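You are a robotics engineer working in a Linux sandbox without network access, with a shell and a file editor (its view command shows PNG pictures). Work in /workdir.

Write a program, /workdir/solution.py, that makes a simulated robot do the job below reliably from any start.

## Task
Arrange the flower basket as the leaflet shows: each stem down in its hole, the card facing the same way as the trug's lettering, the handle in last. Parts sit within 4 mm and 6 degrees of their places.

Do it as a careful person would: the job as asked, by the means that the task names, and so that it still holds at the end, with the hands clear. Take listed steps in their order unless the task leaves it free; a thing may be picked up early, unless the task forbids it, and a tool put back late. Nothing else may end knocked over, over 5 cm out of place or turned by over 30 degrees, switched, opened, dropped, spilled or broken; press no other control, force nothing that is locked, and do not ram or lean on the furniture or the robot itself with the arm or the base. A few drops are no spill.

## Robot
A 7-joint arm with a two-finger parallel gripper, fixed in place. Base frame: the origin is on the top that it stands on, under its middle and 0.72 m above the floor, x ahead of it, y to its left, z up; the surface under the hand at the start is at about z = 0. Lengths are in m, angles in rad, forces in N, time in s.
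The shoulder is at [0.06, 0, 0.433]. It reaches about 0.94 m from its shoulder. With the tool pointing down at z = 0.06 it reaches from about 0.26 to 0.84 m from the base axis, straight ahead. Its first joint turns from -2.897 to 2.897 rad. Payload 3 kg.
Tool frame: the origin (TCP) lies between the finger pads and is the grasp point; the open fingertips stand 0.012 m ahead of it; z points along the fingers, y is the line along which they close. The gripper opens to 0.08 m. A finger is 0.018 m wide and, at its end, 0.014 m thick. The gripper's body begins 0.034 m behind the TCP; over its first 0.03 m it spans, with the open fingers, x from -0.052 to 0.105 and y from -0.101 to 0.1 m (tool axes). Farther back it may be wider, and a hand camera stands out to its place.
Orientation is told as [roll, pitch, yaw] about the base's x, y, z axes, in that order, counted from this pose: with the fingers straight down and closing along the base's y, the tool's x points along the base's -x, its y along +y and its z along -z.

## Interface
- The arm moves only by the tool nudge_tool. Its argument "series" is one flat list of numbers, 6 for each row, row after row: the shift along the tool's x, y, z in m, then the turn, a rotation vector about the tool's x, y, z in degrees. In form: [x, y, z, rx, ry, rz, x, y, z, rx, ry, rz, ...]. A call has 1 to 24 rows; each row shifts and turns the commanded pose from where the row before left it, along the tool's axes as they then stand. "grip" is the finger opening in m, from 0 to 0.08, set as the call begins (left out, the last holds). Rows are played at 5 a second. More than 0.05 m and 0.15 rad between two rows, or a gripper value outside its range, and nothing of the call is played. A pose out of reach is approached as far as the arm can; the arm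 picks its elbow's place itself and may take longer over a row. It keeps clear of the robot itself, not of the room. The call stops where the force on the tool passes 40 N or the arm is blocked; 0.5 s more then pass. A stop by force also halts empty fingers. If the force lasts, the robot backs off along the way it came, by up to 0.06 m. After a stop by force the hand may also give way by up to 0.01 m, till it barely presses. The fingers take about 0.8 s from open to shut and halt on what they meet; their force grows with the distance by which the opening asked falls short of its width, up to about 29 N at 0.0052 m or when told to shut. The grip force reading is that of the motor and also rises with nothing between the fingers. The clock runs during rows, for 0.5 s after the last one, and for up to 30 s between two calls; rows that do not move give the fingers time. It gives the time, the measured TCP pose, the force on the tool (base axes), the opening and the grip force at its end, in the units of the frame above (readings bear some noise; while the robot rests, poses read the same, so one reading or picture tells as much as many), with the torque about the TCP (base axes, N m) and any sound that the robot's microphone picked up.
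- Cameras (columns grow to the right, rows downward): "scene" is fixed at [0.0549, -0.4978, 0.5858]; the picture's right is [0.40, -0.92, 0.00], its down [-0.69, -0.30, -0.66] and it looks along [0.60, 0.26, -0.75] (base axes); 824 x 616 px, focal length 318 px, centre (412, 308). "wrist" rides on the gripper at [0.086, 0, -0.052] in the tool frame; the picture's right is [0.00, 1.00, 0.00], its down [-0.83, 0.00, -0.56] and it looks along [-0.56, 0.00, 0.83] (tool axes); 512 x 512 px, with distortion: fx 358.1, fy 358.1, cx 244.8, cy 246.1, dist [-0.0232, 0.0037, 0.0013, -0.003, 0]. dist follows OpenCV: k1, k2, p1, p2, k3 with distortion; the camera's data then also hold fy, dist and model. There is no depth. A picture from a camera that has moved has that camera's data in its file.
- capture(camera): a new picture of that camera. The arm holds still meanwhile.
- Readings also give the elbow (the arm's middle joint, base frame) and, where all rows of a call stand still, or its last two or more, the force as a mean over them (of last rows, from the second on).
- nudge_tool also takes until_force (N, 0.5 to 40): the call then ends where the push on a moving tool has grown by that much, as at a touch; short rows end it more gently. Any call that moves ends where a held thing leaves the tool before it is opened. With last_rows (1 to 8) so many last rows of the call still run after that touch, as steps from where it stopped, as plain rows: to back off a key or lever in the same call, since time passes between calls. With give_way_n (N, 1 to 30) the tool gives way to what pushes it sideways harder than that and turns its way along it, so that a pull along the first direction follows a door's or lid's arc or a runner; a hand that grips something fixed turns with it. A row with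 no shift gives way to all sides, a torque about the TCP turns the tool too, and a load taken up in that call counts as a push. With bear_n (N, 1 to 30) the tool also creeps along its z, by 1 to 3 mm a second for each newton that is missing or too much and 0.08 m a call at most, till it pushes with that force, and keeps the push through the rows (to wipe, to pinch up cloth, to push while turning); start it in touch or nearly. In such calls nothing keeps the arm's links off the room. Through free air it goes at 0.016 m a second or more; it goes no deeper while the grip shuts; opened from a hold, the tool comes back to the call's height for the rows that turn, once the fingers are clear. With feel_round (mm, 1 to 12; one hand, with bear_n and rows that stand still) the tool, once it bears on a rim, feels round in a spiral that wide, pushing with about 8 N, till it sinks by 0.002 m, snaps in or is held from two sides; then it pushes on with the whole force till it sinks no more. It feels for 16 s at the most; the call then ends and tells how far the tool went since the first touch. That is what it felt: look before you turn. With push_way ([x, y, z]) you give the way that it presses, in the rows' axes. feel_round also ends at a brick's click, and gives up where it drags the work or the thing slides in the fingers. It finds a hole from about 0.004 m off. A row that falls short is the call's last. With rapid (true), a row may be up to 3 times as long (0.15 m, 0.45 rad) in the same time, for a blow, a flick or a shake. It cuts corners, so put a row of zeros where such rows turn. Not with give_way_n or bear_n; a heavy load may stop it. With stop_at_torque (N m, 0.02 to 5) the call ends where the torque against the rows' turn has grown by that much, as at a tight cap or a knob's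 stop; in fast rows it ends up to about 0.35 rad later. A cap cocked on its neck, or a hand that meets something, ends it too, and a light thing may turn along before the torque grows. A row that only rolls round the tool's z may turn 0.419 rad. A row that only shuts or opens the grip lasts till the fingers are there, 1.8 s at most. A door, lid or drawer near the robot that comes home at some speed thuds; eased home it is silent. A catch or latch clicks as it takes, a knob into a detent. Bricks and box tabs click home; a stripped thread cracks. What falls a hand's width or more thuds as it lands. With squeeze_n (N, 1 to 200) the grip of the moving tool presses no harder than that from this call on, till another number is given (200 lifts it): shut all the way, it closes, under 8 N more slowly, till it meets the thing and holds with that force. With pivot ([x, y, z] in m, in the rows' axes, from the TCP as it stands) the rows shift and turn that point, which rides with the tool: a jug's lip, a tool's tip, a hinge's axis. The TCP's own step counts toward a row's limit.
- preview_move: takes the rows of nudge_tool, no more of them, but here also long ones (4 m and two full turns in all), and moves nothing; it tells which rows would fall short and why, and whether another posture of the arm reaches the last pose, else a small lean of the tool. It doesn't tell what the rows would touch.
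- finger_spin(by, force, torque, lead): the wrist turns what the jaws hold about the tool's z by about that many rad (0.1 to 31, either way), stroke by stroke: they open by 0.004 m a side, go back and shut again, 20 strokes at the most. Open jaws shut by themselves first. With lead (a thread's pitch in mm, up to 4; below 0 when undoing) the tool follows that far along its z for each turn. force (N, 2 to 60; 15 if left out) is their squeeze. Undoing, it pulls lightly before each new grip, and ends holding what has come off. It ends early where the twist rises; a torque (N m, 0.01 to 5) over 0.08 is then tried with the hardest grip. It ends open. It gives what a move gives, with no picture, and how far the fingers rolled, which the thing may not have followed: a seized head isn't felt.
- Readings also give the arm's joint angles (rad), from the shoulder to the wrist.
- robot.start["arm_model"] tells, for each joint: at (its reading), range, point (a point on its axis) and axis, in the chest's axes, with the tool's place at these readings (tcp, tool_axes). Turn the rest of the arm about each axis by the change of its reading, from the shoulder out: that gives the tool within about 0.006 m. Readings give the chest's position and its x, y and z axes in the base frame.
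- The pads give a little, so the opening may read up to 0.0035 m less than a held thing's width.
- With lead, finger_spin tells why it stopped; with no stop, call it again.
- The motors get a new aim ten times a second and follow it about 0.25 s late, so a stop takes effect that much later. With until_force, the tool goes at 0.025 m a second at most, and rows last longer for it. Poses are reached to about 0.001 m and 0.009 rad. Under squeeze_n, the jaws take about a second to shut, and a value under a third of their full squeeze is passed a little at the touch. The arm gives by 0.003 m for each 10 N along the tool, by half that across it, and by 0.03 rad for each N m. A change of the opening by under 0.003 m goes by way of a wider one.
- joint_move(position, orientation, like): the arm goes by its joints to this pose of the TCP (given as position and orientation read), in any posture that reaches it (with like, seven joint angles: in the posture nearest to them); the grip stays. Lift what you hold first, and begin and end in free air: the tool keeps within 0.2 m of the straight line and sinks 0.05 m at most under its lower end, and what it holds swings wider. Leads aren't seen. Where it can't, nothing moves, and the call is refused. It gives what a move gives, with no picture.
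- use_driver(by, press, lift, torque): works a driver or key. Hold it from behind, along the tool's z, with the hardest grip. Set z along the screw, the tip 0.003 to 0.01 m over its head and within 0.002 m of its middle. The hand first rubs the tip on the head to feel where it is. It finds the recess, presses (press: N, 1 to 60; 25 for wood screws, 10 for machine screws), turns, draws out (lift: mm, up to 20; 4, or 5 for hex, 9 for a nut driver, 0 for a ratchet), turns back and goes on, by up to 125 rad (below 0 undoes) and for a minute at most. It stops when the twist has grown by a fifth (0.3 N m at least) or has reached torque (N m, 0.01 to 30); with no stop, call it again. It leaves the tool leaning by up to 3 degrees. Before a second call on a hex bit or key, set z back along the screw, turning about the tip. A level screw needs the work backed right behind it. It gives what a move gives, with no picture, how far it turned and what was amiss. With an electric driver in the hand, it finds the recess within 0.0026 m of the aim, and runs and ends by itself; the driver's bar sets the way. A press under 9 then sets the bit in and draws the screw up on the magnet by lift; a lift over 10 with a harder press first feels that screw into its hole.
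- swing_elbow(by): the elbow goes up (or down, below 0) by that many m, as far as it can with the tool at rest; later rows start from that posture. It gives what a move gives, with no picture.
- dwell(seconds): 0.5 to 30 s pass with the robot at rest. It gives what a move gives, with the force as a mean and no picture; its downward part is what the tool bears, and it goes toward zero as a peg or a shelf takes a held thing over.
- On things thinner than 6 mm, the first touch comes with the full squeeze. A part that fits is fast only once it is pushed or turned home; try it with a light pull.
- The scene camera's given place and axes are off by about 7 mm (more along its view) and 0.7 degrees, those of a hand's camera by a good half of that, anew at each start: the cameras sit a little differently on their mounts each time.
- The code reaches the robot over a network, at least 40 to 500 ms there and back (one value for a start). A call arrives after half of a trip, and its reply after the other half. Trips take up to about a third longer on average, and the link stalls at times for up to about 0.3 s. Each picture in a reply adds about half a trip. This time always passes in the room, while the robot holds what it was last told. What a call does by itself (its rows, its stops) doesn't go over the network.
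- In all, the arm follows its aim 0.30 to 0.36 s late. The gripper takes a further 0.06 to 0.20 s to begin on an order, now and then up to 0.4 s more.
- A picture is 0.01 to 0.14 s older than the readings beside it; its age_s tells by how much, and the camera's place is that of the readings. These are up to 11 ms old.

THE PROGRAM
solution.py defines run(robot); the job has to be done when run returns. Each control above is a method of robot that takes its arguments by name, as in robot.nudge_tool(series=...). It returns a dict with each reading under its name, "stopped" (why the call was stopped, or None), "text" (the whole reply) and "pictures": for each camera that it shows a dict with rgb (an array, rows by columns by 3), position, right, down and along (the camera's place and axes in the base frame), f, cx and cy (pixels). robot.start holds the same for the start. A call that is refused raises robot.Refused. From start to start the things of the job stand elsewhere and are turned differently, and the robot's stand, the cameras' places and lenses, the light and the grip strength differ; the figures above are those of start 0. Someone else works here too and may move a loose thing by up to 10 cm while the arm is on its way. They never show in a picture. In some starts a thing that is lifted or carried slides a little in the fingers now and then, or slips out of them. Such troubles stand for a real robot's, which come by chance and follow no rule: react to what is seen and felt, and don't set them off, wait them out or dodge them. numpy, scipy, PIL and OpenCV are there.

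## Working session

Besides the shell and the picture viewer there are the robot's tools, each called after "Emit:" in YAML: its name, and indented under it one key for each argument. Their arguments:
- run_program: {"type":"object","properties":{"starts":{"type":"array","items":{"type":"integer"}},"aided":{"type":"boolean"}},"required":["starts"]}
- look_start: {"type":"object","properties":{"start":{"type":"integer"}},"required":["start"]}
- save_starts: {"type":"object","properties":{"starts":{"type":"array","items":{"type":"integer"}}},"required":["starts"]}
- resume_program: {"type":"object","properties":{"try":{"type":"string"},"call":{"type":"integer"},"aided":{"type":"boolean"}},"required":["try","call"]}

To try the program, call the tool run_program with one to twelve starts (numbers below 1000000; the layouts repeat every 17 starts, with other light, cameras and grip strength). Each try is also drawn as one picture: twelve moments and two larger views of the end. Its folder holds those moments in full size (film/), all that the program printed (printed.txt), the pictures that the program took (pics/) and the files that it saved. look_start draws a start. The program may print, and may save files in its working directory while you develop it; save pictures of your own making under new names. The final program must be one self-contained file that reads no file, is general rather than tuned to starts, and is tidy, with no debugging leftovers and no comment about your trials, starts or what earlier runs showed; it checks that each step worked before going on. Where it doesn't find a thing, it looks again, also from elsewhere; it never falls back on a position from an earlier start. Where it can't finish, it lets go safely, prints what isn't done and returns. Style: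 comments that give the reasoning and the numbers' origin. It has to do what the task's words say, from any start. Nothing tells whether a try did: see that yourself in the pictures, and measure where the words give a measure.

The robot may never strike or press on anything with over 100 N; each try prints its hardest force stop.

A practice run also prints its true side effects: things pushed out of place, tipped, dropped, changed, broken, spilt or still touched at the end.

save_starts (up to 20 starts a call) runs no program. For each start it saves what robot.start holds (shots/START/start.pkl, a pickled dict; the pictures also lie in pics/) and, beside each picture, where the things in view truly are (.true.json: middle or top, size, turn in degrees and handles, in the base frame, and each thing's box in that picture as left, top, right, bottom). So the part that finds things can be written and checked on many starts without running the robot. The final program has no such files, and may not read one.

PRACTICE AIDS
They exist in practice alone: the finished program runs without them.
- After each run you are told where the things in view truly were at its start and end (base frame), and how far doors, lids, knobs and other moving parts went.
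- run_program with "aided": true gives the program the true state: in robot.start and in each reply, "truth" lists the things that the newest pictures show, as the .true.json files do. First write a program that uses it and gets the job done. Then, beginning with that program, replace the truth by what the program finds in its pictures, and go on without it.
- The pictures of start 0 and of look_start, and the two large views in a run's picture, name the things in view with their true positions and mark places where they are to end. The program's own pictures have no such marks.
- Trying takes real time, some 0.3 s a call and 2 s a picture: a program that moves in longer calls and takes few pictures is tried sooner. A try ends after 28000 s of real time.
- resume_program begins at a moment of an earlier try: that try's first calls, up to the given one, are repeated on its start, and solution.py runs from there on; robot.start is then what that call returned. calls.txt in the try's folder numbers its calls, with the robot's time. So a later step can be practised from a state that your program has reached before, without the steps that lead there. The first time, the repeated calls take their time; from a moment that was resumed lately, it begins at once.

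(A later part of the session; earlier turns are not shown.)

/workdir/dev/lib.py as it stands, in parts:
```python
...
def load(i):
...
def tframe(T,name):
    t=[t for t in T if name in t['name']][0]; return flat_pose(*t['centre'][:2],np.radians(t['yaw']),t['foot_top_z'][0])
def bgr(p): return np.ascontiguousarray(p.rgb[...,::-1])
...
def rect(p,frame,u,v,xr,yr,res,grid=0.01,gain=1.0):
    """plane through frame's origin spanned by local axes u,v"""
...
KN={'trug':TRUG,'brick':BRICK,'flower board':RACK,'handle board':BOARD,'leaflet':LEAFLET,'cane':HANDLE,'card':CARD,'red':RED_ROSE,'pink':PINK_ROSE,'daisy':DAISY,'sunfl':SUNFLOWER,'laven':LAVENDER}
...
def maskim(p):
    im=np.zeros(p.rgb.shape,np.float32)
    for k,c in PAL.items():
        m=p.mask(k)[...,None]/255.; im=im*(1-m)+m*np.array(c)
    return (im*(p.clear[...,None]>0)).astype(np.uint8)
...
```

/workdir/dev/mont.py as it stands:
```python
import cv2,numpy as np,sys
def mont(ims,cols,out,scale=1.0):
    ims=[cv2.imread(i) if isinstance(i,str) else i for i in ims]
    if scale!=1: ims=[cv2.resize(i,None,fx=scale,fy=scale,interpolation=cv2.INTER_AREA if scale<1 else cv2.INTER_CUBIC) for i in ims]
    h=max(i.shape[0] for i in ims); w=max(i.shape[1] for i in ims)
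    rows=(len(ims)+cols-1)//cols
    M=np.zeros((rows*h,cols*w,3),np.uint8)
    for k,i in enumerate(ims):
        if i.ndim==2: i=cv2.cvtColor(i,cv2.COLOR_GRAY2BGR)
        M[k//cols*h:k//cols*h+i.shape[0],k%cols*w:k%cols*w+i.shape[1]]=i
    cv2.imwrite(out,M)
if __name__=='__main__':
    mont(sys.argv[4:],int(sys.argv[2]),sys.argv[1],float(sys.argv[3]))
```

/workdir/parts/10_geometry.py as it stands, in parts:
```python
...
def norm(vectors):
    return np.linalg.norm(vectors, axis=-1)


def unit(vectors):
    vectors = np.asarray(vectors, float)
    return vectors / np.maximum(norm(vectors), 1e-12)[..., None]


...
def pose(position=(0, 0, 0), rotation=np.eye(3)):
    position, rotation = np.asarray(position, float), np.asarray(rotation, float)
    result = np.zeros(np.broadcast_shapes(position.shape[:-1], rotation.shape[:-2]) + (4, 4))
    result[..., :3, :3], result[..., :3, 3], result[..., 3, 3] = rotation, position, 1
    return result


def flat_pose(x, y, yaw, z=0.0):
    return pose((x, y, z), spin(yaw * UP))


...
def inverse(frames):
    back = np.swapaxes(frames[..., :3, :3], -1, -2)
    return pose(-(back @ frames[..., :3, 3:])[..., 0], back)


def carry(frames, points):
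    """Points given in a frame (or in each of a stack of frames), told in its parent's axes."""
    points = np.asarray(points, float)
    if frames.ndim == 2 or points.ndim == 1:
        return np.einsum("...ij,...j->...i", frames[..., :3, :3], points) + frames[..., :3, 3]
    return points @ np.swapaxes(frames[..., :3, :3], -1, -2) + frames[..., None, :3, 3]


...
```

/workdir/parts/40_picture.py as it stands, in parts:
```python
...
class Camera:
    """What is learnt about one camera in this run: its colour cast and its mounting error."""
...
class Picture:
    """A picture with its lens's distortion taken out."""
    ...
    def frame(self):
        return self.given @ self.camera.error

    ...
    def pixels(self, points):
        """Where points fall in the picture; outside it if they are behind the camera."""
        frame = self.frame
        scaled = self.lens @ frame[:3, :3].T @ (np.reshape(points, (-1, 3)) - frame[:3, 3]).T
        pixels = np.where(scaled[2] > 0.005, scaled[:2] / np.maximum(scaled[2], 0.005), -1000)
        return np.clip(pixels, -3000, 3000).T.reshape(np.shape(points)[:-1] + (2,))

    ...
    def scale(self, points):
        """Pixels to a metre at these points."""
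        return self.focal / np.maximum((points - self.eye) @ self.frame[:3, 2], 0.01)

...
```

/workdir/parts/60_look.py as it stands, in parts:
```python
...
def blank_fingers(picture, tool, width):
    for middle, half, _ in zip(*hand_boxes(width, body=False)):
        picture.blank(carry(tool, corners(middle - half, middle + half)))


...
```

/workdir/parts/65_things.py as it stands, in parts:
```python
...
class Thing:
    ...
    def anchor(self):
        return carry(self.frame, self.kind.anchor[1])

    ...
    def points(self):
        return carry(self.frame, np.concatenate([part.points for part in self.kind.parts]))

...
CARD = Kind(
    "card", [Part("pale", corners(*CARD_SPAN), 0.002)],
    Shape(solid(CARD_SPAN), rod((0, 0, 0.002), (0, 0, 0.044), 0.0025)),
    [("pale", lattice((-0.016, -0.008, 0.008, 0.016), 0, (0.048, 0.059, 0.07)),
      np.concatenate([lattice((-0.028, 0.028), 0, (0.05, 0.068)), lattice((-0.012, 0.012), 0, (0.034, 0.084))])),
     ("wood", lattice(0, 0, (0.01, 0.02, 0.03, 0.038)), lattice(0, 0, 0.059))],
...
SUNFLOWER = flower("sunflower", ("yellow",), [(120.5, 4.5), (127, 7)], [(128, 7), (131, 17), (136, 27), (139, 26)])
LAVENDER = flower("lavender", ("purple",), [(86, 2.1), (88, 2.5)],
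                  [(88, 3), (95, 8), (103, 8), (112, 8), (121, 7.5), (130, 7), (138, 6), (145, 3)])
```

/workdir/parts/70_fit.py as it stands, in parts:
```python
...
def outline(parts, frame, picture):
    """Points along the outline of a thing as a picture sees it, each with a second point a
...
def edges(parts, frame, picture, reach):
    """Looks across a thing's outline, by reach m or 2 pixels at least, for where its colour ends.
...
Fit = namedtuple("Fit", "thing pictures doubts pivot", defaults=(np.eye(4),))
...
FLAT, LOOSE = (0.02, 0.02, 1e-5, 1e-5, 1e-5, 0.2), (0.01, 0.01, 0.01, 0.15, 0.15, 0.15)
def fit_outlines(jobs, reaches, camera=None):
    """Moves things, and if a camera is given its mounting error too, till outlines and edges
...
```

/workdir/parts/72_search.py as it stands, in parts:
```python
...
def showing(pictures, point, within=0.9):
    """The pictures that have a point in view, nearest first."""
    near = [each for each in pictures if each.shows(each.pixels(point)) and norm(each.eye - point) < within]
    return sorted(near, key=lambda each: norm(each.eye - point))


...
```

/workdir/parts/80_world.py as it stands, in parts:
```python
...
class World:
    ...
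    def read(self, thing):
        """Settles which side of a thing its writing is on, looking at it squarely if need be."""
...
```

```bash
cd /workdir; cut -c1-170 runs/010_start11/log.txt; grep -h "FINAL\|cpu" runs/010_start1[36]/log.txt | cut -c1-150
```

```text
[4|9] sweep [ 0.28  -0.32   0.015] 189 91
[6|14] sweep [0.64  0.22  0.015] 91 0
[9|19] sweep [ 0.46  -0.14   0.015] 8 0
[9|19] big <trug [ 0.432 -0.017  0.025] z[-0.  0.  1.] err[-0.7 -2.4 -0. ] dtilt0 dyaw-179.6> 0.8954 0.986
[9|19] big <flower board [0.645 0.211 0.017] z[0. 0. 1.] err[-0.9 -3.2 -0. ] dtilt0 dyaw-180.0> 0.8288 0.8629
[9|19] big <flower board [ 0.286 -0.314  0.017] z[0. 0. 1.] FALSE? dtilt0 dyaw-163.1> 0.7791 0.7944
[9|19] big <leaflet [ 0.692 -0.116  0.133] z[ 0. -0.  1.] err[ 1.1 -3.7  0. ] dtilt0 dyaw-0.2> 0.8295 0.9
[19|46] calibrated <trug [ 0.433 -0.015  0.025] z[-0.  0.  1.] err[ 0.3  0.3 -0. ] dtilt0 dyaw-179.4> 0.9737 [-0.0008  0.0012 -0.0006] [-0.0001  0.0075 -0.0018]
[23|56] confirm <handle [ 0.349 -0.343  0.11 ] z[-0. -0.  1.] err[-0.6  0.7  0.8] dtilt0 dyaw-0.1> 2 0.9601 0.7312
[29|69] confirm <card [ 0.306 -0.321  0.045] z[-0.01 -0.    1.  ] err[-2.1  1.   0.3] dtilt-1 dyaw-0.5> 2 0.6802 0.7534
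[34|84] sweep [0.79  0.25  0.015] 250 110
[36|88] sweep [0.82  0.25  0.015] 110 32
[38|92] sweep [0.67  0.46  0.015] 32 15
[40|96] sweep [0.46  0.25  0.015] 15 5
[40|96] guesses brick [np.float64(0.92)]
[44|106] confirm <brick [ 0.211 -0.317  0.037] z[-0.    0.01  1.  ] err[ 0.4 -0.4 -0.1] dtilt1 dyaw-179.5> 2 0.8274 0.7961
[44|106] guesses handle []
[44|106] guesses card []
[44|106] guesses sunflower [np.float64(0.79), np.float64(0.2), np.float64(0.15)]
[44|106] confirm <sunflower [ 0.531 -0.061  0.015] z[0.56 0.8  0.2 ] err[ 0.3  1.2 -0.1] dtilt-0> 3 0.8795 0.766
[44|106] guesses daisy [np.float64(0.67), np.float64(0.35), np.float64(0.33), np.float64(0.28), np.float64(0.22), np.float64(0.19), np.float64(0.18), np.float64(0.18), np
[44|106] confirm <daisy [0.46  0.16  0.017] z[ 0.93 -0.24  0.27] err[-0.7  0.1  0.5] dtilt-1> 2 0.7388 0.8778
[51|128] confirm <daisy [0.71  0.03  0.038] z[-0.86 -0.49 -0.16] FALSE? dtilt24> 2 0.3445 0.1139
[53|135] confirm <daisy [ 0.601 -0.029  0.028] z[ 0.94 -0.17 -0.29] FALSE? dtilt32> 2 0.2736 0.1049
[53|135] guesses red rose [np.float64(0.81), np.float64(0.78), np.float64(0.55), np.float64(0.43), np.float64(0.28), np.float64(0.22)]
[53|135] confirm <red rose [0.332 0.081 0.012] z[-0.85 -0.52  0.06] err[-0.5  0.2 -3. ] dtilt-4> 2 0.7857 0.7406
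[55|140] confirm <red rose [0.779 0.233 0.022] z[-0.93  0.37 -0.03] err[-0.3  0.4 -0.9] dtilt1> 2 0.7797 0.7674
[55|140] guesses pink rose [np.float64(0.79), np.float64(0.73), np.float64(0.49), np.float64(0.47), np.float64(0.44), np.float64(0.43), np.float64(0.39), np.float64(0.33)
[55|140] confirm <pink rose [0.403 0.103 0.015] z[-0.86  0.51 -0.01] err[ 0.   0.1 -0.2] dtilt1> 2 0.8189 0.9171
[57|147] confirm <pink rose [0.782 0.361 0.016] z[ 0.73  0.69 -0.02] err[-0.6  0.2  0.7] dtilt1> 2 0.7889 0.9685
[57|147] guesses lavender [np.float64(0.7), np.float64(0.7), np.float64(0.66), np.float64(0.65), np.float64(0.31), np.float64(0.31)]
[61|162] confirm <lavender [0.698 0.2   0.136] z[-0.58  0.01  0.82] FALSE? dtilt34> 2 0.05244 0.03537
[63|165] confirm <lavender [0.593 0.152 0.202] z[-0.41  0.12  0.91] FALSE? dtilt24> 2 0.0431 0.01603
[65|171] confirm <lavender [0.736 0.199 0.077] z[0.02 0.01 1.  ] err[ 0.2  0.  -4.5] dtilt0> 2 0.6919 0.5321
[67|175] confirm <lavender [0.665 0.127 0.077] z[-0.01  0.03  1.  ] err[ 0.3 -0.3 -3.7] dtilt1> 2 0.7063 0.4824
[70|182] sweep [0.61  0.55  0.015] 63 37
[72|186] sweep [0.31  0.31  0.015] 37 17
[72|186] guesses brick []
[72|186] guesses handle []
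[72|186] guesses card []
[72|186] guesses sunflower []
[72|186] guesses daisy [np.float64(0.78), np.float64(0.69), np.float64(0.33), np.float64(0.26), np.float64(0.26), np.float64(0.26), np.float64(0.22), np.float64(0.18), np
[72|186] confirm <daisy [0.593 0.081 0.016] z[0.56 0.79 0.26] err[ 0.1 -0.1  0.1] dtilt-0> 3 0.7558 0.7296
[72|186] guesses red rose []
[72|186] guesses pink rose []
[72|186] guesses lavender []
[72|186] FINAL <trug [ 0.433 -0.015  0.025] z[-0.  0.  1.] err[ 0.3  0.3 -0. ] dtilt0 dyaw0.6>
[72|186] FINAL <flower board [0.646 0.214 0.017] z[0. 0. 1.] err[ 0.   0.1 -0. ] dtilt0 dyaw0.3>
[72|186] FINAL <handle board [ 0.287 -0.312  0.018] z[0. 0. 1.] err[-0.6  0.4 -0. ] dtilt0 dyaw-0.1>
[72|186] FINAL <leaflet [ 0.692 -0.116  0.133] z[ 0. -0.  1.] err[ 1.1 -3.7  0. ] dtilt0 dyaw-0.2>
[72|186] FINAL <handle [ 0.349 -0.343  0.11 ] z[-0. -0.  1.] err[-0.6  0.7  0.8] dtilt0 dyaw-0.1>
[72|186] FINAL <card [ 0.306 -0.321  0.045] z[-0.01 -0.    1.  ] err[-2.1  1.   0.3] dtilt-1 dyaw-0.5>
[72|186] FINAL <brick [ 0.211 -0.317  0.037] z[-0.    0.01  1.  ] err[ 0.4 -0.4 -0.1] dtilt1 dyaw-179.5>
[72|186] FINAL <sunflower [ 0.531 -0.061  0.015] z[0.56 0.8  0.2 ] err[ 0.3  1.2 -0.1] dtilt-0>
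[72|186] FINAL <daisy [0.46  0.16  0.017] z[ 0.93 -0.24  0.27] err[-0.7  0.1  0.5] dtilt-1>
[72|186] FINAL <red rose [0.332 0.081 0.012] z[-0.85 -0.52  0.06] err[-0.5  0.2 -3. ] dtilt-4>
[72|186] FINAL <red rose [0.779 0.233 0.022] z[-0.93  0.37 -0.03] err[-0.3  0.4 -0.9] dtilt1>
[72|186] FINAL <pink rose [0.403 0.103 0.015] z[-0.86  0.51 -0.01] err[ 0.   0.1 -0.2] dtilt1>
[72|186] FINAL <pink rose [0.782 0.361 0.016] z[ 0.73  0.69 -0.02] err[-0.6  0.2  0.7] dtilt1>
[72|186] FINAL <lavender [0.736 0.199 0.077] z[0.02 0.01 1.  ] err[ 0.2  0.  -4.5] dtilt0>
[72|186] FINAL <lavender [0.665 0.127 0.077] z[-0.01  0.03  1.  ] err[ 0.3 -0.3 -3.7] dtilt1>
[72|186] FINAL <daisy [0.593 0.081 0.016] z[0.56 0.79 0.26] err[ 0.1 -0.1  0.1] dtilt-0>
[72|186] cpu 43.08 pics 29
[76|179] FINAL <trug [0.321 0.183 0.025] z[ 0. -0.  1.] err[ 0.2 -0.1  0. ] dtilt0 dyaw-0.1>
[76|179] FINAL <flower board [0.308 0.455 0.017] z[-0.  0.  1.] err[ 0.3 -0.2 -0. ] dtilt0 dyaw-0.1>
[76|179] FINAL <handle board [ 0.389 -0.179  0.018] z[-0.  0.  1.] err[-0.3  0.4 -0. ] dtilt0 dyaw0.1>
[76|179] FINAL <leaflet [0.57  0.27  0.133] z[0. 0. 1.] err[ 0.9 -1.   0. ] dtilt0 dyaw-0.1>
[76|179] FINAL <handle [ 0.452 -0.208  0.109] z[0. 0. 1.] err[-0.3  0.1 -0.2] dtilt0 dyaw0.0>
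[76|179] FINAL <card [ 0.41  -0.188  0.044] z[-0.07  0.02  1.  ] err[-0.4  0.7 -0.6] dtilt2 dyaw0.1>
[76|179] FINAL <brick [ 0.339 -0.155  0.036] z[-0.    0.01  1.  ] err[ 0.2  0.7 -0.7] dtilt0 dyaw-179.9>
[76|179] FINAL <sunflower [0.152 0.349 0.018] z[-0.88  0.46  0.14] err[-0.5 -0.4 -1.2] dtilt-0>
[76|179] FINAL <daisy [0.196 0.54  0.015] z[-0.26 -0.96  0.11] err[-0.1  0.3 -0.7] dtilt-0>
[76|179] FINAL <daisy [0.276 0.672 0.012] z[-0.93 -0.32  0.16] err[ 0.3 -0.2  1.2] dtilt1>
[76|179] FINAL <red rose [0.44  0.458 0.015] z[ 0.24 -0.97  0.01] err[ 0.1 -0.2  0.4] dtilt-0>
[76|179] FINAL <red rose [0.19  0.606 0.015] z[ 0.88  0.47 -0.01] err[ 0.4 -0.1  0.3] dtilt1>
[76|179] FINAL <pink rose [0.438 0.352 0.014] z[ 0.46 -0.89 -0.05] err[ 0.  -0.3 -1.1] dtilt3>
[76|179] FINAL <pink rose [0.387 0.555 0.022] z[-0.47 -0.88  0.02] err[ 0.2 -0.2 -0.7] dtilt-1>
[76|179] FINAL <lavender [0.386 0.507 0.078] z[-0.07 -0.03  1.  ] err[ 3.3  1.4 -2.5] dtilt3>
[76|179] FINAL <lavender [0.382 0.393 0.094] z[-0.02 -0.28  0.96] err[  0.  -11.9  13.4] dtilt15>
[76|179] cpu 40.38 pics 28
[76|221] FINAL <trug [0.316 0.357 0.025] z[-0.  0.  1.] err[-0.5 -0.   0. ] dtilt0 dyaw0.4>
[76|221] FINAL <handle board [0.348 0.012 0.018] z[-0. -0.  1.] err[-1.7  0.2 -0. ] dtilt0 dyaw0.1>
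[76|221] FINAL <flower board [0.307 0.655 0.017] z[ 0. -0.  1.] err[-0.7  0.1 -0. ] dtilt0 dyaw-0.1>
[76|221] FINAL <leaflet [0.555 0.47  0.133] z[0. 0. 1.] err[-4.1 -4.   0. ] dtilt0 dyaw-0.8>
[76|221] FINAL <handle [ 0.416 -0.005  0.109] z[0. 0. 1.] err[-0.5  0.8  0.1] dtilt0 dyaw0.1>
[76|221] FINAL <brick [0.306 0.049 0.035] z[ 0.06 -0.03  1.  ] err[-1.5  0.  -2.1] dtilt4 dyaw-0.4>
[76|221] FINAL <card [0.369 0.008 0.044] z[-0.   -0.02  1.  ] err[-2.9  2.  -0.6] dtilt-1 dyaw-0.6>
[76|221] FINAL <sunflower [0.1   0.561 0.015] z[0.2  0.96 0.2 ] err[-0.4 -0.2  0. ] dtilt-1>
[76|221] FINAL <daisy [0.417 0.455 0.011] z[ 0.01 -0.98  0.18] err[-0.6  0.6 -0.5] dtilt0>
[76|221] FINAL <daisy [0.281 0.559 0.016] z[-0.13 -0.95  0.3 ] err[ 0.7 -1.9 -4.2] dtilt-6>
[76|221] FINAL <red rose [0.157 0.795 0.013] z[ 0.67 -0.74 -0.  ] err[-0.8  0.4 -1.9] dtilt0>
[76|221] FINAL <red rose [0.47  0.741 0.015] z[-0.67 -0.75 -0.01] err[-0.6  1.2 -0.1] dtilt1>
[76|221] FINAL <pink rose [0.218 0.507 0.023] z[ 0.06  1.   -0.02] err[-0.7  0.9 -0. ] dtilt1>
[76|221] FINAL <pink rose [0.247 0.249 0.015] z[0.76 0.65 0.03] err[0.7 0.  0.4] dtilt-2>
[76|221] FINAL <lavender [0.382 0.605 0.077] z[-0.02 -0.    1.  ] err[ 1.2  0.5 -4.3] dtilt0>
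[76|221] FINAL <lavender [0.382 0.706 0.078] z[0.   0.01 1.  ] err[-1.1 -0.2 -3. ] dtilt-0>
[76|221] cpu 145.6 pics 31
```

```bash
cd /workdir; cat runs/010_start16/pics/$(ls runs/010_start16/pics | grep wrist.json | tail -1); ls runs/010_start16/pics | grep wrist.png | tr '\n' ' '; cat >> dev/lib.py <<'E'
KINDS={k.name:k for k in KN.values()}
def rload(d,name='world.pkl'):
    d=d if '/' in d else '/workdir/runs/'+d
    W=pickle.load(open(d+'/'+name,'rb')); cam=Camera(); cam.error=W['error']; cam.balance=W['balance']; pics=[]
    files=sorted(glob.glob(d+'/pics/*_wrist.png'),key=lambda f:int(os.path.basename(f).split('_')[0]))
    by={int(os.path.basename(f).split('_')[0]):f for f in files}
    for m in W['pics']:
        f=by.get(m['call'])
        if f is None: continue
        j=json.load(open(f[:-3]+'json')); j['rgb']=cv2.imread(f)[...,::-1]
        p=Picture(j,cam); p.__dict__.update(m); blank_fingers(p,p.tool,p.width); pics.append(p)
    W['things']=[Thing(KINDS[n],f) for n,f in W['things']]
    return pics,W
def zoom(p,th,size=250,margin=1.25,mask=False,gain=1.0,col=(0,255,255),pts=None):
    px=p.pixels(th.points if pts is None else pts); c=(px.min(0)+px.max(0))/2; r=min(max((px.max(0)-px.min(0)).max()/2*margin,15),300); z=size/2/r
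    M=np.array([[z,0,size/2-c[0]*z],[0,z,size/2-c[1]*z]]); im=cv2.warpAffine(maskim(p) if mask else np.clip(bgr(p)*gain,0,255).astype(np.uint8),M,(size,size),flags=cv2.INTER_CUBIC)
    q=p.pixels(outline(th.kind.parts,th.frame,p)[0])@M[:,:2].T+M[:,2]
    for x,y in q: cv2.circle(im,(int(round(x)),int(round(y))),0,col,-1)
    cv2.putText(im,str(getattr(p,'call','')),(2,12),0,0.4,(255,255,255))
    return im
E
cat > tmp/a.py <<'E'
exec(open('/workdir/dev/lib.py').read())
ims=[]
for run,n,k in (('010_start16','brick',0),('010_start16','card',0),('010_start11','card',0),('010_start13','lavender',1),('010_start11','lavender',0),('010_start16','daisy',1)):
    pics,W=rload(run); th=[t for t in W['things'] if t.kind.name==n][k]
    L=showing(pics,th.middle,0.4)[:3]
    for p in (L+L)[:3]: ims.append(zoom(p,th,330,gain=1.3))
mont(ims[:9],3,'tmp/a.png'); mont(ims[9:],3,'tmp/b.png')
E
python3 tmp/a.py
```

```text
{"position": [0.2731, 0.5162, 0.2195], "right": [-0.7892, 0.5864, 0.1826], "down": [0.4498, 0.3495, 0.8219], "along": [0.4181, 0.7307, -0.5396], "f": 358.1, "cx": 244.8, "cy": 246.1, "fy": 358.1, "dist": [-0.0232, 0.0037, 0.0013, -0.003, 0], "model": "radial", "age_s": 0.028}000_wrist.png 003_wrist.png 006_wrist.png 009_wrist.png 012_wrist.png 015_wrist.png 018_wrist.png 020_wrist.png 024_wrist.png 027_wrist.png 030_wrist.png 033_wrist.png 035_wrist.png 038_wrist.png 040_wrist.png 044_wrist.png 048_wrist.png 051_wrist.png 057_wrist.png 062_wrist.png 065_wrist.png 067_wrist.png 070_wrist.png 072_wrist.png 075_wrist.png 077_wrist.png 080_wrist.png 084_wrist.png 086_wrist.png 090_wrist.png 093_wrist.png 097_wrist.png 
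```

View /workdir/tmp/a.png

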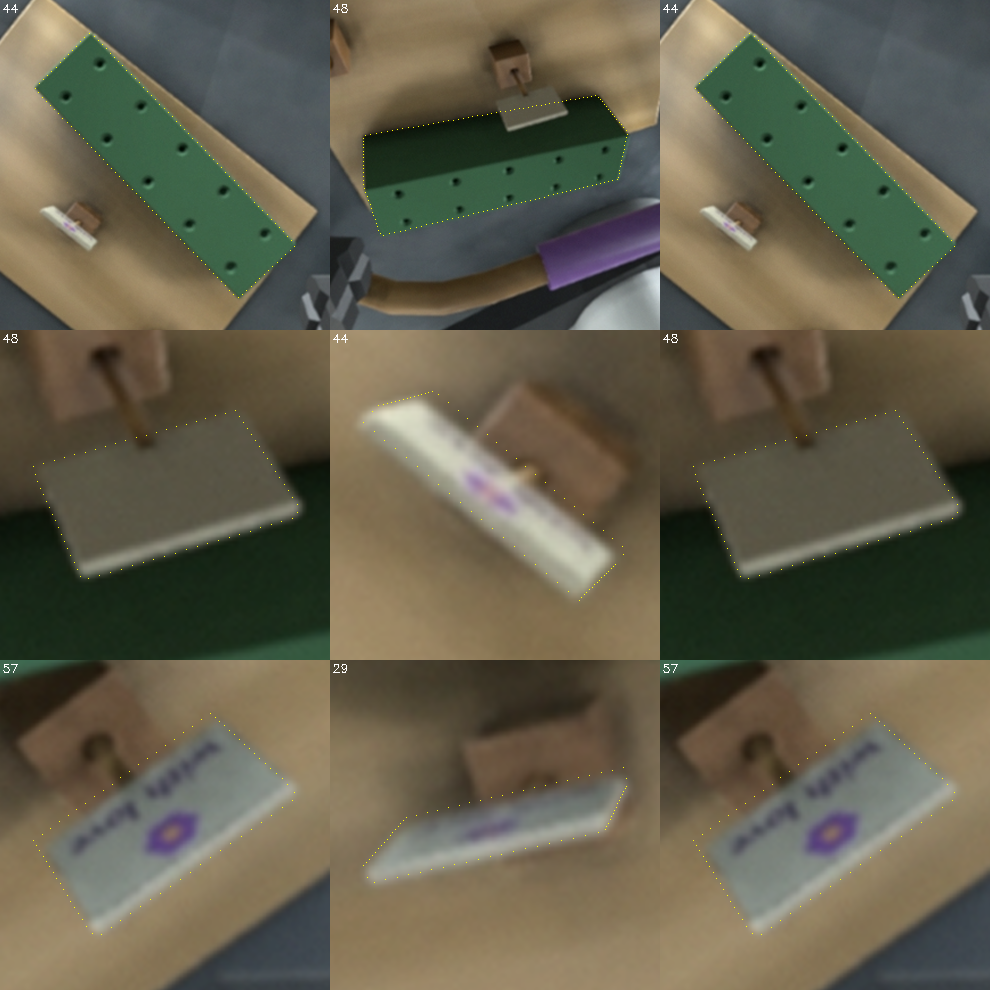

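View /workdir/tmp/b.png

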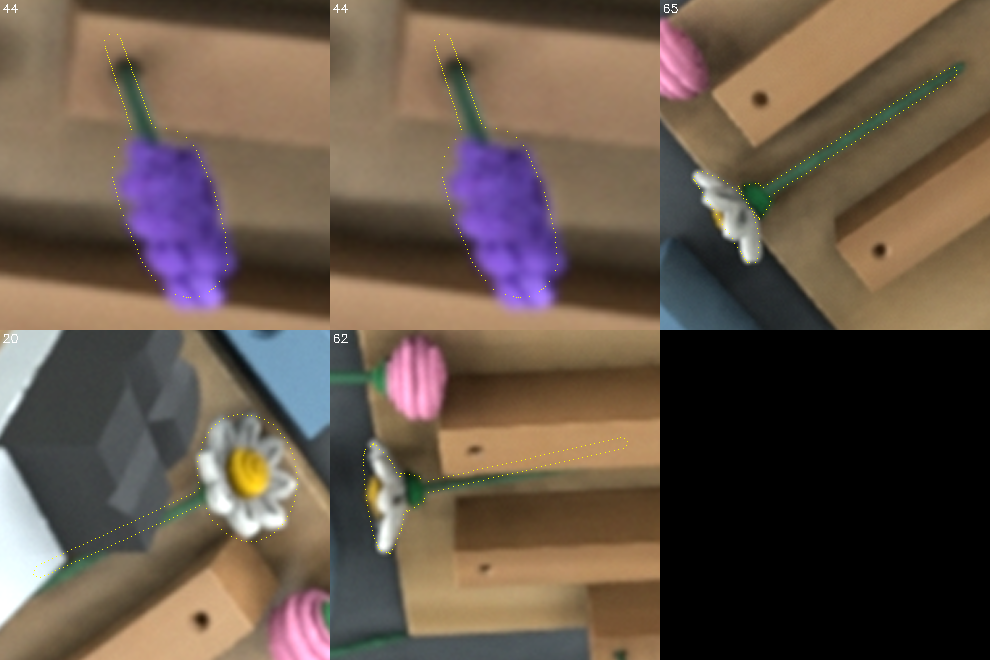

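```bash
cd /workdir; python3 - <<'E'
s=open('dev/lib.py').read()
s=s.replace("""    by={int(os.path.basename(f).split('_')[0]):f for f in files}
    for m in W['pics']:
        f=by.get(m['call'])
        if f is None: continue
""","""    for m,f in zip(W['pics'],files[1:]):
""")
open('dev/lib.py','w').write(s)
E
head -30 runs/010_start16/calls.txt | cut -c1-150
cat > tmp/a.py <<'E'
exec(open('/workdir/dev/lib.py').read())
rows=[];ims=[]
for run in ('010_start11','010_start13','010_start16'):
    pics,W=rload(run); print(len(pics),len(W['pics']),max(norm(p.given[:3,3]-carry(p.tool,(0.086,0,-0.052))) for p in pics))
    for t in W['truth']:
        if 'laven' in t['name']:
            th=Thing(LAVENDER,pose((*t['centre'][:2],0.008)))
            for p in showing(pics,th.anchor,0.33):
                d=unit(p.eye-th.anchor)
                if d[2]>0.8: continue
                th.frame=pose((*t['centre'][:2],0.008))
                fit_outlines([Fit(th,[p],(0.002,0.002,1e-6,0.003,0.003,1e-6))],(0.003,0.002))
                pts,sl,off,sure=edges(th.kind.parts,th.frame,p,0.004)
                ok=sure>0.05; rows+=list(zip(pts[ok,2]-0.008,off[ok]/p.scale(pts[ok])))
                ims.append(zoom(p,th,250,pts=th.points[th.points[:,2]>0.085]))
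            print(t['size'])
R=np.array(rows)*1000
for z in range(80,148,4):
    m=(R[:,0]>=z)&(R[:,0]<z+4)
    if m.sum(): print(z,m.sum(),np.round(np.percentile(R[m,1],[25,50,75]),1))
mont(ims[:12],4,'tmp/a.png')
E
python3 tmp/a.py
```

```text
1 0.4 s capture
2 4.1 s nudge_tool
3 4.5 s capture
4 8.9 s joint_move
5 9.4 s capture
6 10.1 s capture
7 13.0 s nudge_tool
8 13.6 s capture
9 15.1 s capture
10 18.9 s nudge_tool
11 19.3 s capture
12 23.4 s nudge_tool
13 23.8 s capture
14 31.8 s joint_move
15 32.2 s capture
16 35.9 s nudge_tool
17 36.4 s capture
18 41.2 s joint_move
19 42.9 s nudge_tool
20 43.3 s capture
21 47.5 s nudge_tool
22 48.0 s capture
23 53.0 s joint_move
24 53.4 s capture
25 59.2 s nudge_tool
26 59.6 s capture
27 63.0 s nudge_tool
28 63.5 s capture
29 67.5 s nudge_tool
30 68.0 s capture
29 29 0.0011009615536750161
[0.018, 0.018, 0.145]
[0.018, 0.018, 0.145]
28 28 0.0007490813133217422
[0.018, 0.018, 0.145]
[0.018, 0.018, 0.145]
31 31 0.0026230258150440524
[0.018, 0.018, 0.145]
[0.018, 0.018, 0.145]
80 90 [-0.7 -0.3 -0. ]
84 13 [-1.4 -0.8 -0.5]
88 108 [-0.9 -0.3  0.2]
92 249 [-1.1 -0.5  0.2]
96 104 [-1.5 -0.8 -0. ]
100 104 [-1.6 -0.9 -0.3]
104 104 [-1.5 -1.  -0.3]
108 106 [-1.9 -1.1 -0.3]
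112 110 [-1.9 -1.1 -0.6]
116 102 [-1.9 -1.  -0.3]
120 99 [-2.  -1.2 -0.4]
124 98 [-2.3 -1.5 -0.8]
128 98 [-2.7 -2.  -0.6]
132 100 [-2.3 -1.6 -0.7]
136 125 [-2.3 -1.6 -0.1]
140 91 [-2.3 -1.1 -0. ]
144 107 [-3.8 -2.8 -2. ]
```

View /workdir/tmp/a.png

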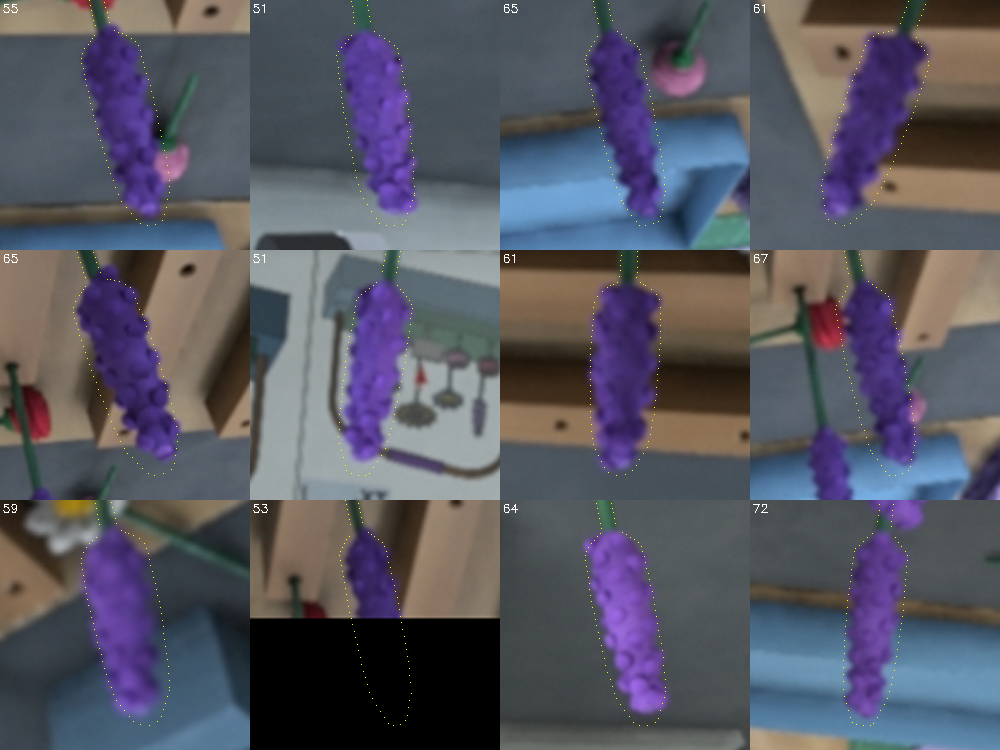

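```bash
cd /workdir; python3 - <<'E'
def sub(f,a,b,n=1):
    s=open(f).read(); assert a in s,(f,a); open(f,'w').write(s.replace(a,b) if n==0 else s.replace(a,b,n))
sub('parts/65_things.py','''[(86, 2.1), (88, 2.5)],
                  [(88, 3), (95, 8), (103, 8), (112, 8), (121, 7.5), (130, 7), (138, 6), (145, 3)])''','''[(87, 2.1), (89, 2.1)],
                  [(89, 3), (93, 7.4), (103, 7.1), (112, 6.7), (121, 6.1), (130, 5.3), (138, 4.6), (142.5, 2.5)])''')
E
cat > tmp/a.py <<'E'
exec(open('/workdir/dev/lib.py').read())
sets=[rload(r) for r in ('010_start11','010_start13','010_start16')]
for name in ('red rose','pink rose','daisy','sunflower'):
    rows=[]
    for pics,W in sets:
        for th in W['things']:
            if th.kind.name!=name: continue
            L=showing(pics,th.anchor,0.42)
            fit_outlines([Fit(th,L,LOOSE,pose(th.kind.anchor[1]))],(0.003,0.002,0.001))
            for p in L:
                pts,sl,off,sure=edges(th.kind.parts,th.frame,p,0.004); ok=sure>0.05
                loc=carry(inverse(th.frame),pts[ok]); rows+=list(zip(loc[:,2],off[ok]/p.scale(pts[ok]),np.abs(unit(sl[ok])@th.frame[:3,2])))
    R=np.array(rows)*(1000,1000,1); out=name
    for z in list(range(0,4,2))+[10,30]+list(range(int(R[:,0].max())-26,int(R[:,0].max())+1,3)):
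        m=(R[:,0]>=z)&(R[:,0]<z+3)
        if m.sum()>5: out+=' %d:%.1f'%(z,np.median(R[m,1]))
    print(out)
ims=[];rows=[]
for pics,W in sets:
    t=[t for t in W['truth'] if 'card' in t['name']][0]; print(t['size'],t['centre'])
    th=Thing(CARD,flat_pose(*t['centre'][:2],np.radians(t['yaw']),0.008))
    for p in showing(pics,th.anchor,0.42)[:4]:
        pts,sl,off,sure=edges(th.kind.parts,th.frame,p,0.004); ok=sure>0.05
        loc=carry(inverse(th.frame),pts[ok]); o=1000*off[ok]/p.scale(pts[ok])
        print(np.round(unit(p.eye-th.anchor)@th.frame[:3,:3],2),[ '%.1f'%np.median(o[m]) if m.sum() else '-' for m in (loc[:,2]<0.0445,loc[:,2]>0.0735,(loc[:,0]<-0.0195),(loc[:,0]>0.0195))])
        ims.append(zoom(p,th,250,gain=1.3))
mont(ims[:12],4,'tmp/a.png')
E
python3 tmp/a.py
```

```text
red rose 0:-0.4 2:-0.3 10:-0.2 30:-0.2 45:-0.2 48:0.3 51:-0.2 54:-0.2 57:-0.2 60:-0.3 63:-0.6 66:-0.7 69:-1.0
pink rose 0:-0.3 2:-0.3 10:-0.2 30:-0.2 45:-0.1 48:0.3 51:0.2 54:0.2 57:0.1 60:-0.2 63:-0.3 66:-0.4 69:-0.9
daisy 0:-0.5 2:-0.5 10:-0.1 30:-0.2 79:-0.2 82:-0.2 85:-0.4 88:0.4 91:0.4 94:0.1 97:0.1 100:-0.3 103:-0.4
sunflower 0:-0.6 2:-0.6 10:-0.4 30:-0.5 113:-0.1 116:-0.0 119:-0.1 122:0.3 125:0.2 128:-0.4 131:-0.4 134:-1.0 137:-1.3
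[0.04, 0.005, 0.074] [0.308, -0.322, 0.045]
[ 0.01 -0.58  0.82] ['0.0', '-2.5', '0.3', '-0.4']
[0.04 0.52 0.86] ['-2.3', '2.4', '0.0', '0.1']
[ 0.34 -0.63  0.7 ] ['-0.2', '-1.8', '0.7', '-1.3']
[ 0.32 -0.42  0.85] ['0.4', '-2.4', '0.9', '-2.6']
[0.04, 0.005, 0.074] [0.41, -0.189, 0.045]
[ 0.23 -0.47  0.85] ['1.3', '-3.1', '1.5', '-0.9']
[0.08 0.71 0.7 ] ['-2.4', '1.5', '0.2', '0.4']
[ 0.3  -0.43  0.85] ['1.4', '-3.4', '1.8', '-1.3']
[-0.49 -0.45  0.75] ['0.9', '-3.0', '-3.9', '1.8']
[0.04, 0.005, 0.074] [0.372, 0.006, 0.045]
[-0.16  0.68  0.71] ['-2.3', '1.6', '1.1', '-0.9']
[-0.18  0.64  0.75] ['-2.5', '1.9', '1.3', '-1.1']
[0.48 0.45 0.75] ['-2.8', '2.5', '-2.0', '1.6']
[-0.09 -0.25  0.96] ['1.5', '-2.9', '-0.0', '1.0']
```

View /workdir/tmp/a.png

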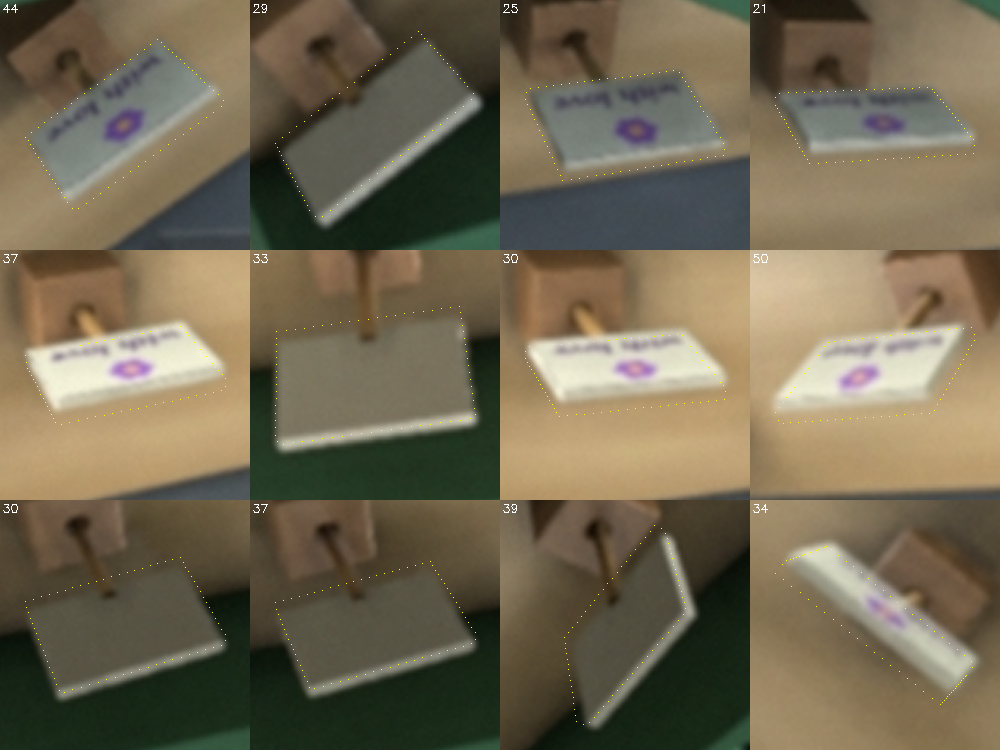

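```bash
cd /workdir; cat > tmp/a.py <<'E'
exec(open('/workdir/dev/lib.py').read())
sets=[rload(r) for r in ('010_start11','010_start13','010_start16')]
ims=[]
for pics,W in sets:
    t=[t for t in W['truth'] if 'card' in t['name']][0]; print(t)
    B=tframe(W['truth'],'handle board'); print('centre in board',carry(inverse(B),t['centre']))
    th=[t for t in W['things'] if t.kind is CARD][0]
    L=showing(pics,th.anchor,0.45)
    fit_outlines([Fit(th,L,LOOSE,pose(th.kind.anchor[1]))],(0.003,0.002,0.001))
    print('plate in board',carry(inverse(B),th.anchor),(inverse(B)@th.frame)[:3,2])
    L=sorted(L,key=lambda p:-abs(unit(p.eye-th.anchor)@th.frame[:3,0]))
    for p in L[:2]:
        im=rect(p,th.frame,(0,1,0),(0,0,1),(-0.015,0.015),(0.02,0.06),0.0001,grid=0.005,gain=1.6); ims.append(im)
mont(ims,3,'tmp/a.png')
E
python3 tmp/a.py
```

```text
{'name': 'greeting card pick', 'centre': [0.308, -0.322, 0.045], 'size': [0.04, 0.005, 0.074], 'yaw': -117.0, 'tilt': 2, 'foot_top_z': [0.008, 0.082]}
centre in board [-0.0002  0.0224  0.045 ]
plate in board [-0.0003  0.0205  0.0673] [-0.0083 -0.0647  0.9979]
{'name': 'greeting card pick', 'centre': [0.41, -0.189, 0.045], 'size': [0.04, 0.005, 0.074], 'yaw': -115.0, 'tilt': 2, 'foot_top_z': [0.008, 0.082]}
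centre in board [0.0002 0.0233 0.045 ]
plate in board [-0.      0.021   0.0664] [ 0.0099 -0.0693  0.9975]
{'name': 'greeting card pick', 'centre': [0.372, 0.006, 0.045], 'size': [0.04, 0.005, 0.074], 'yaw': -105.0, 'tilt': 2, 'foot_top_z': [0.008, 0.082]}
centre in board [0.0001 0.0228 0.045 ]
plate in board [-0.0001  0.0205  0.0669] [-0.0032 -0.0539  0.9985]
```

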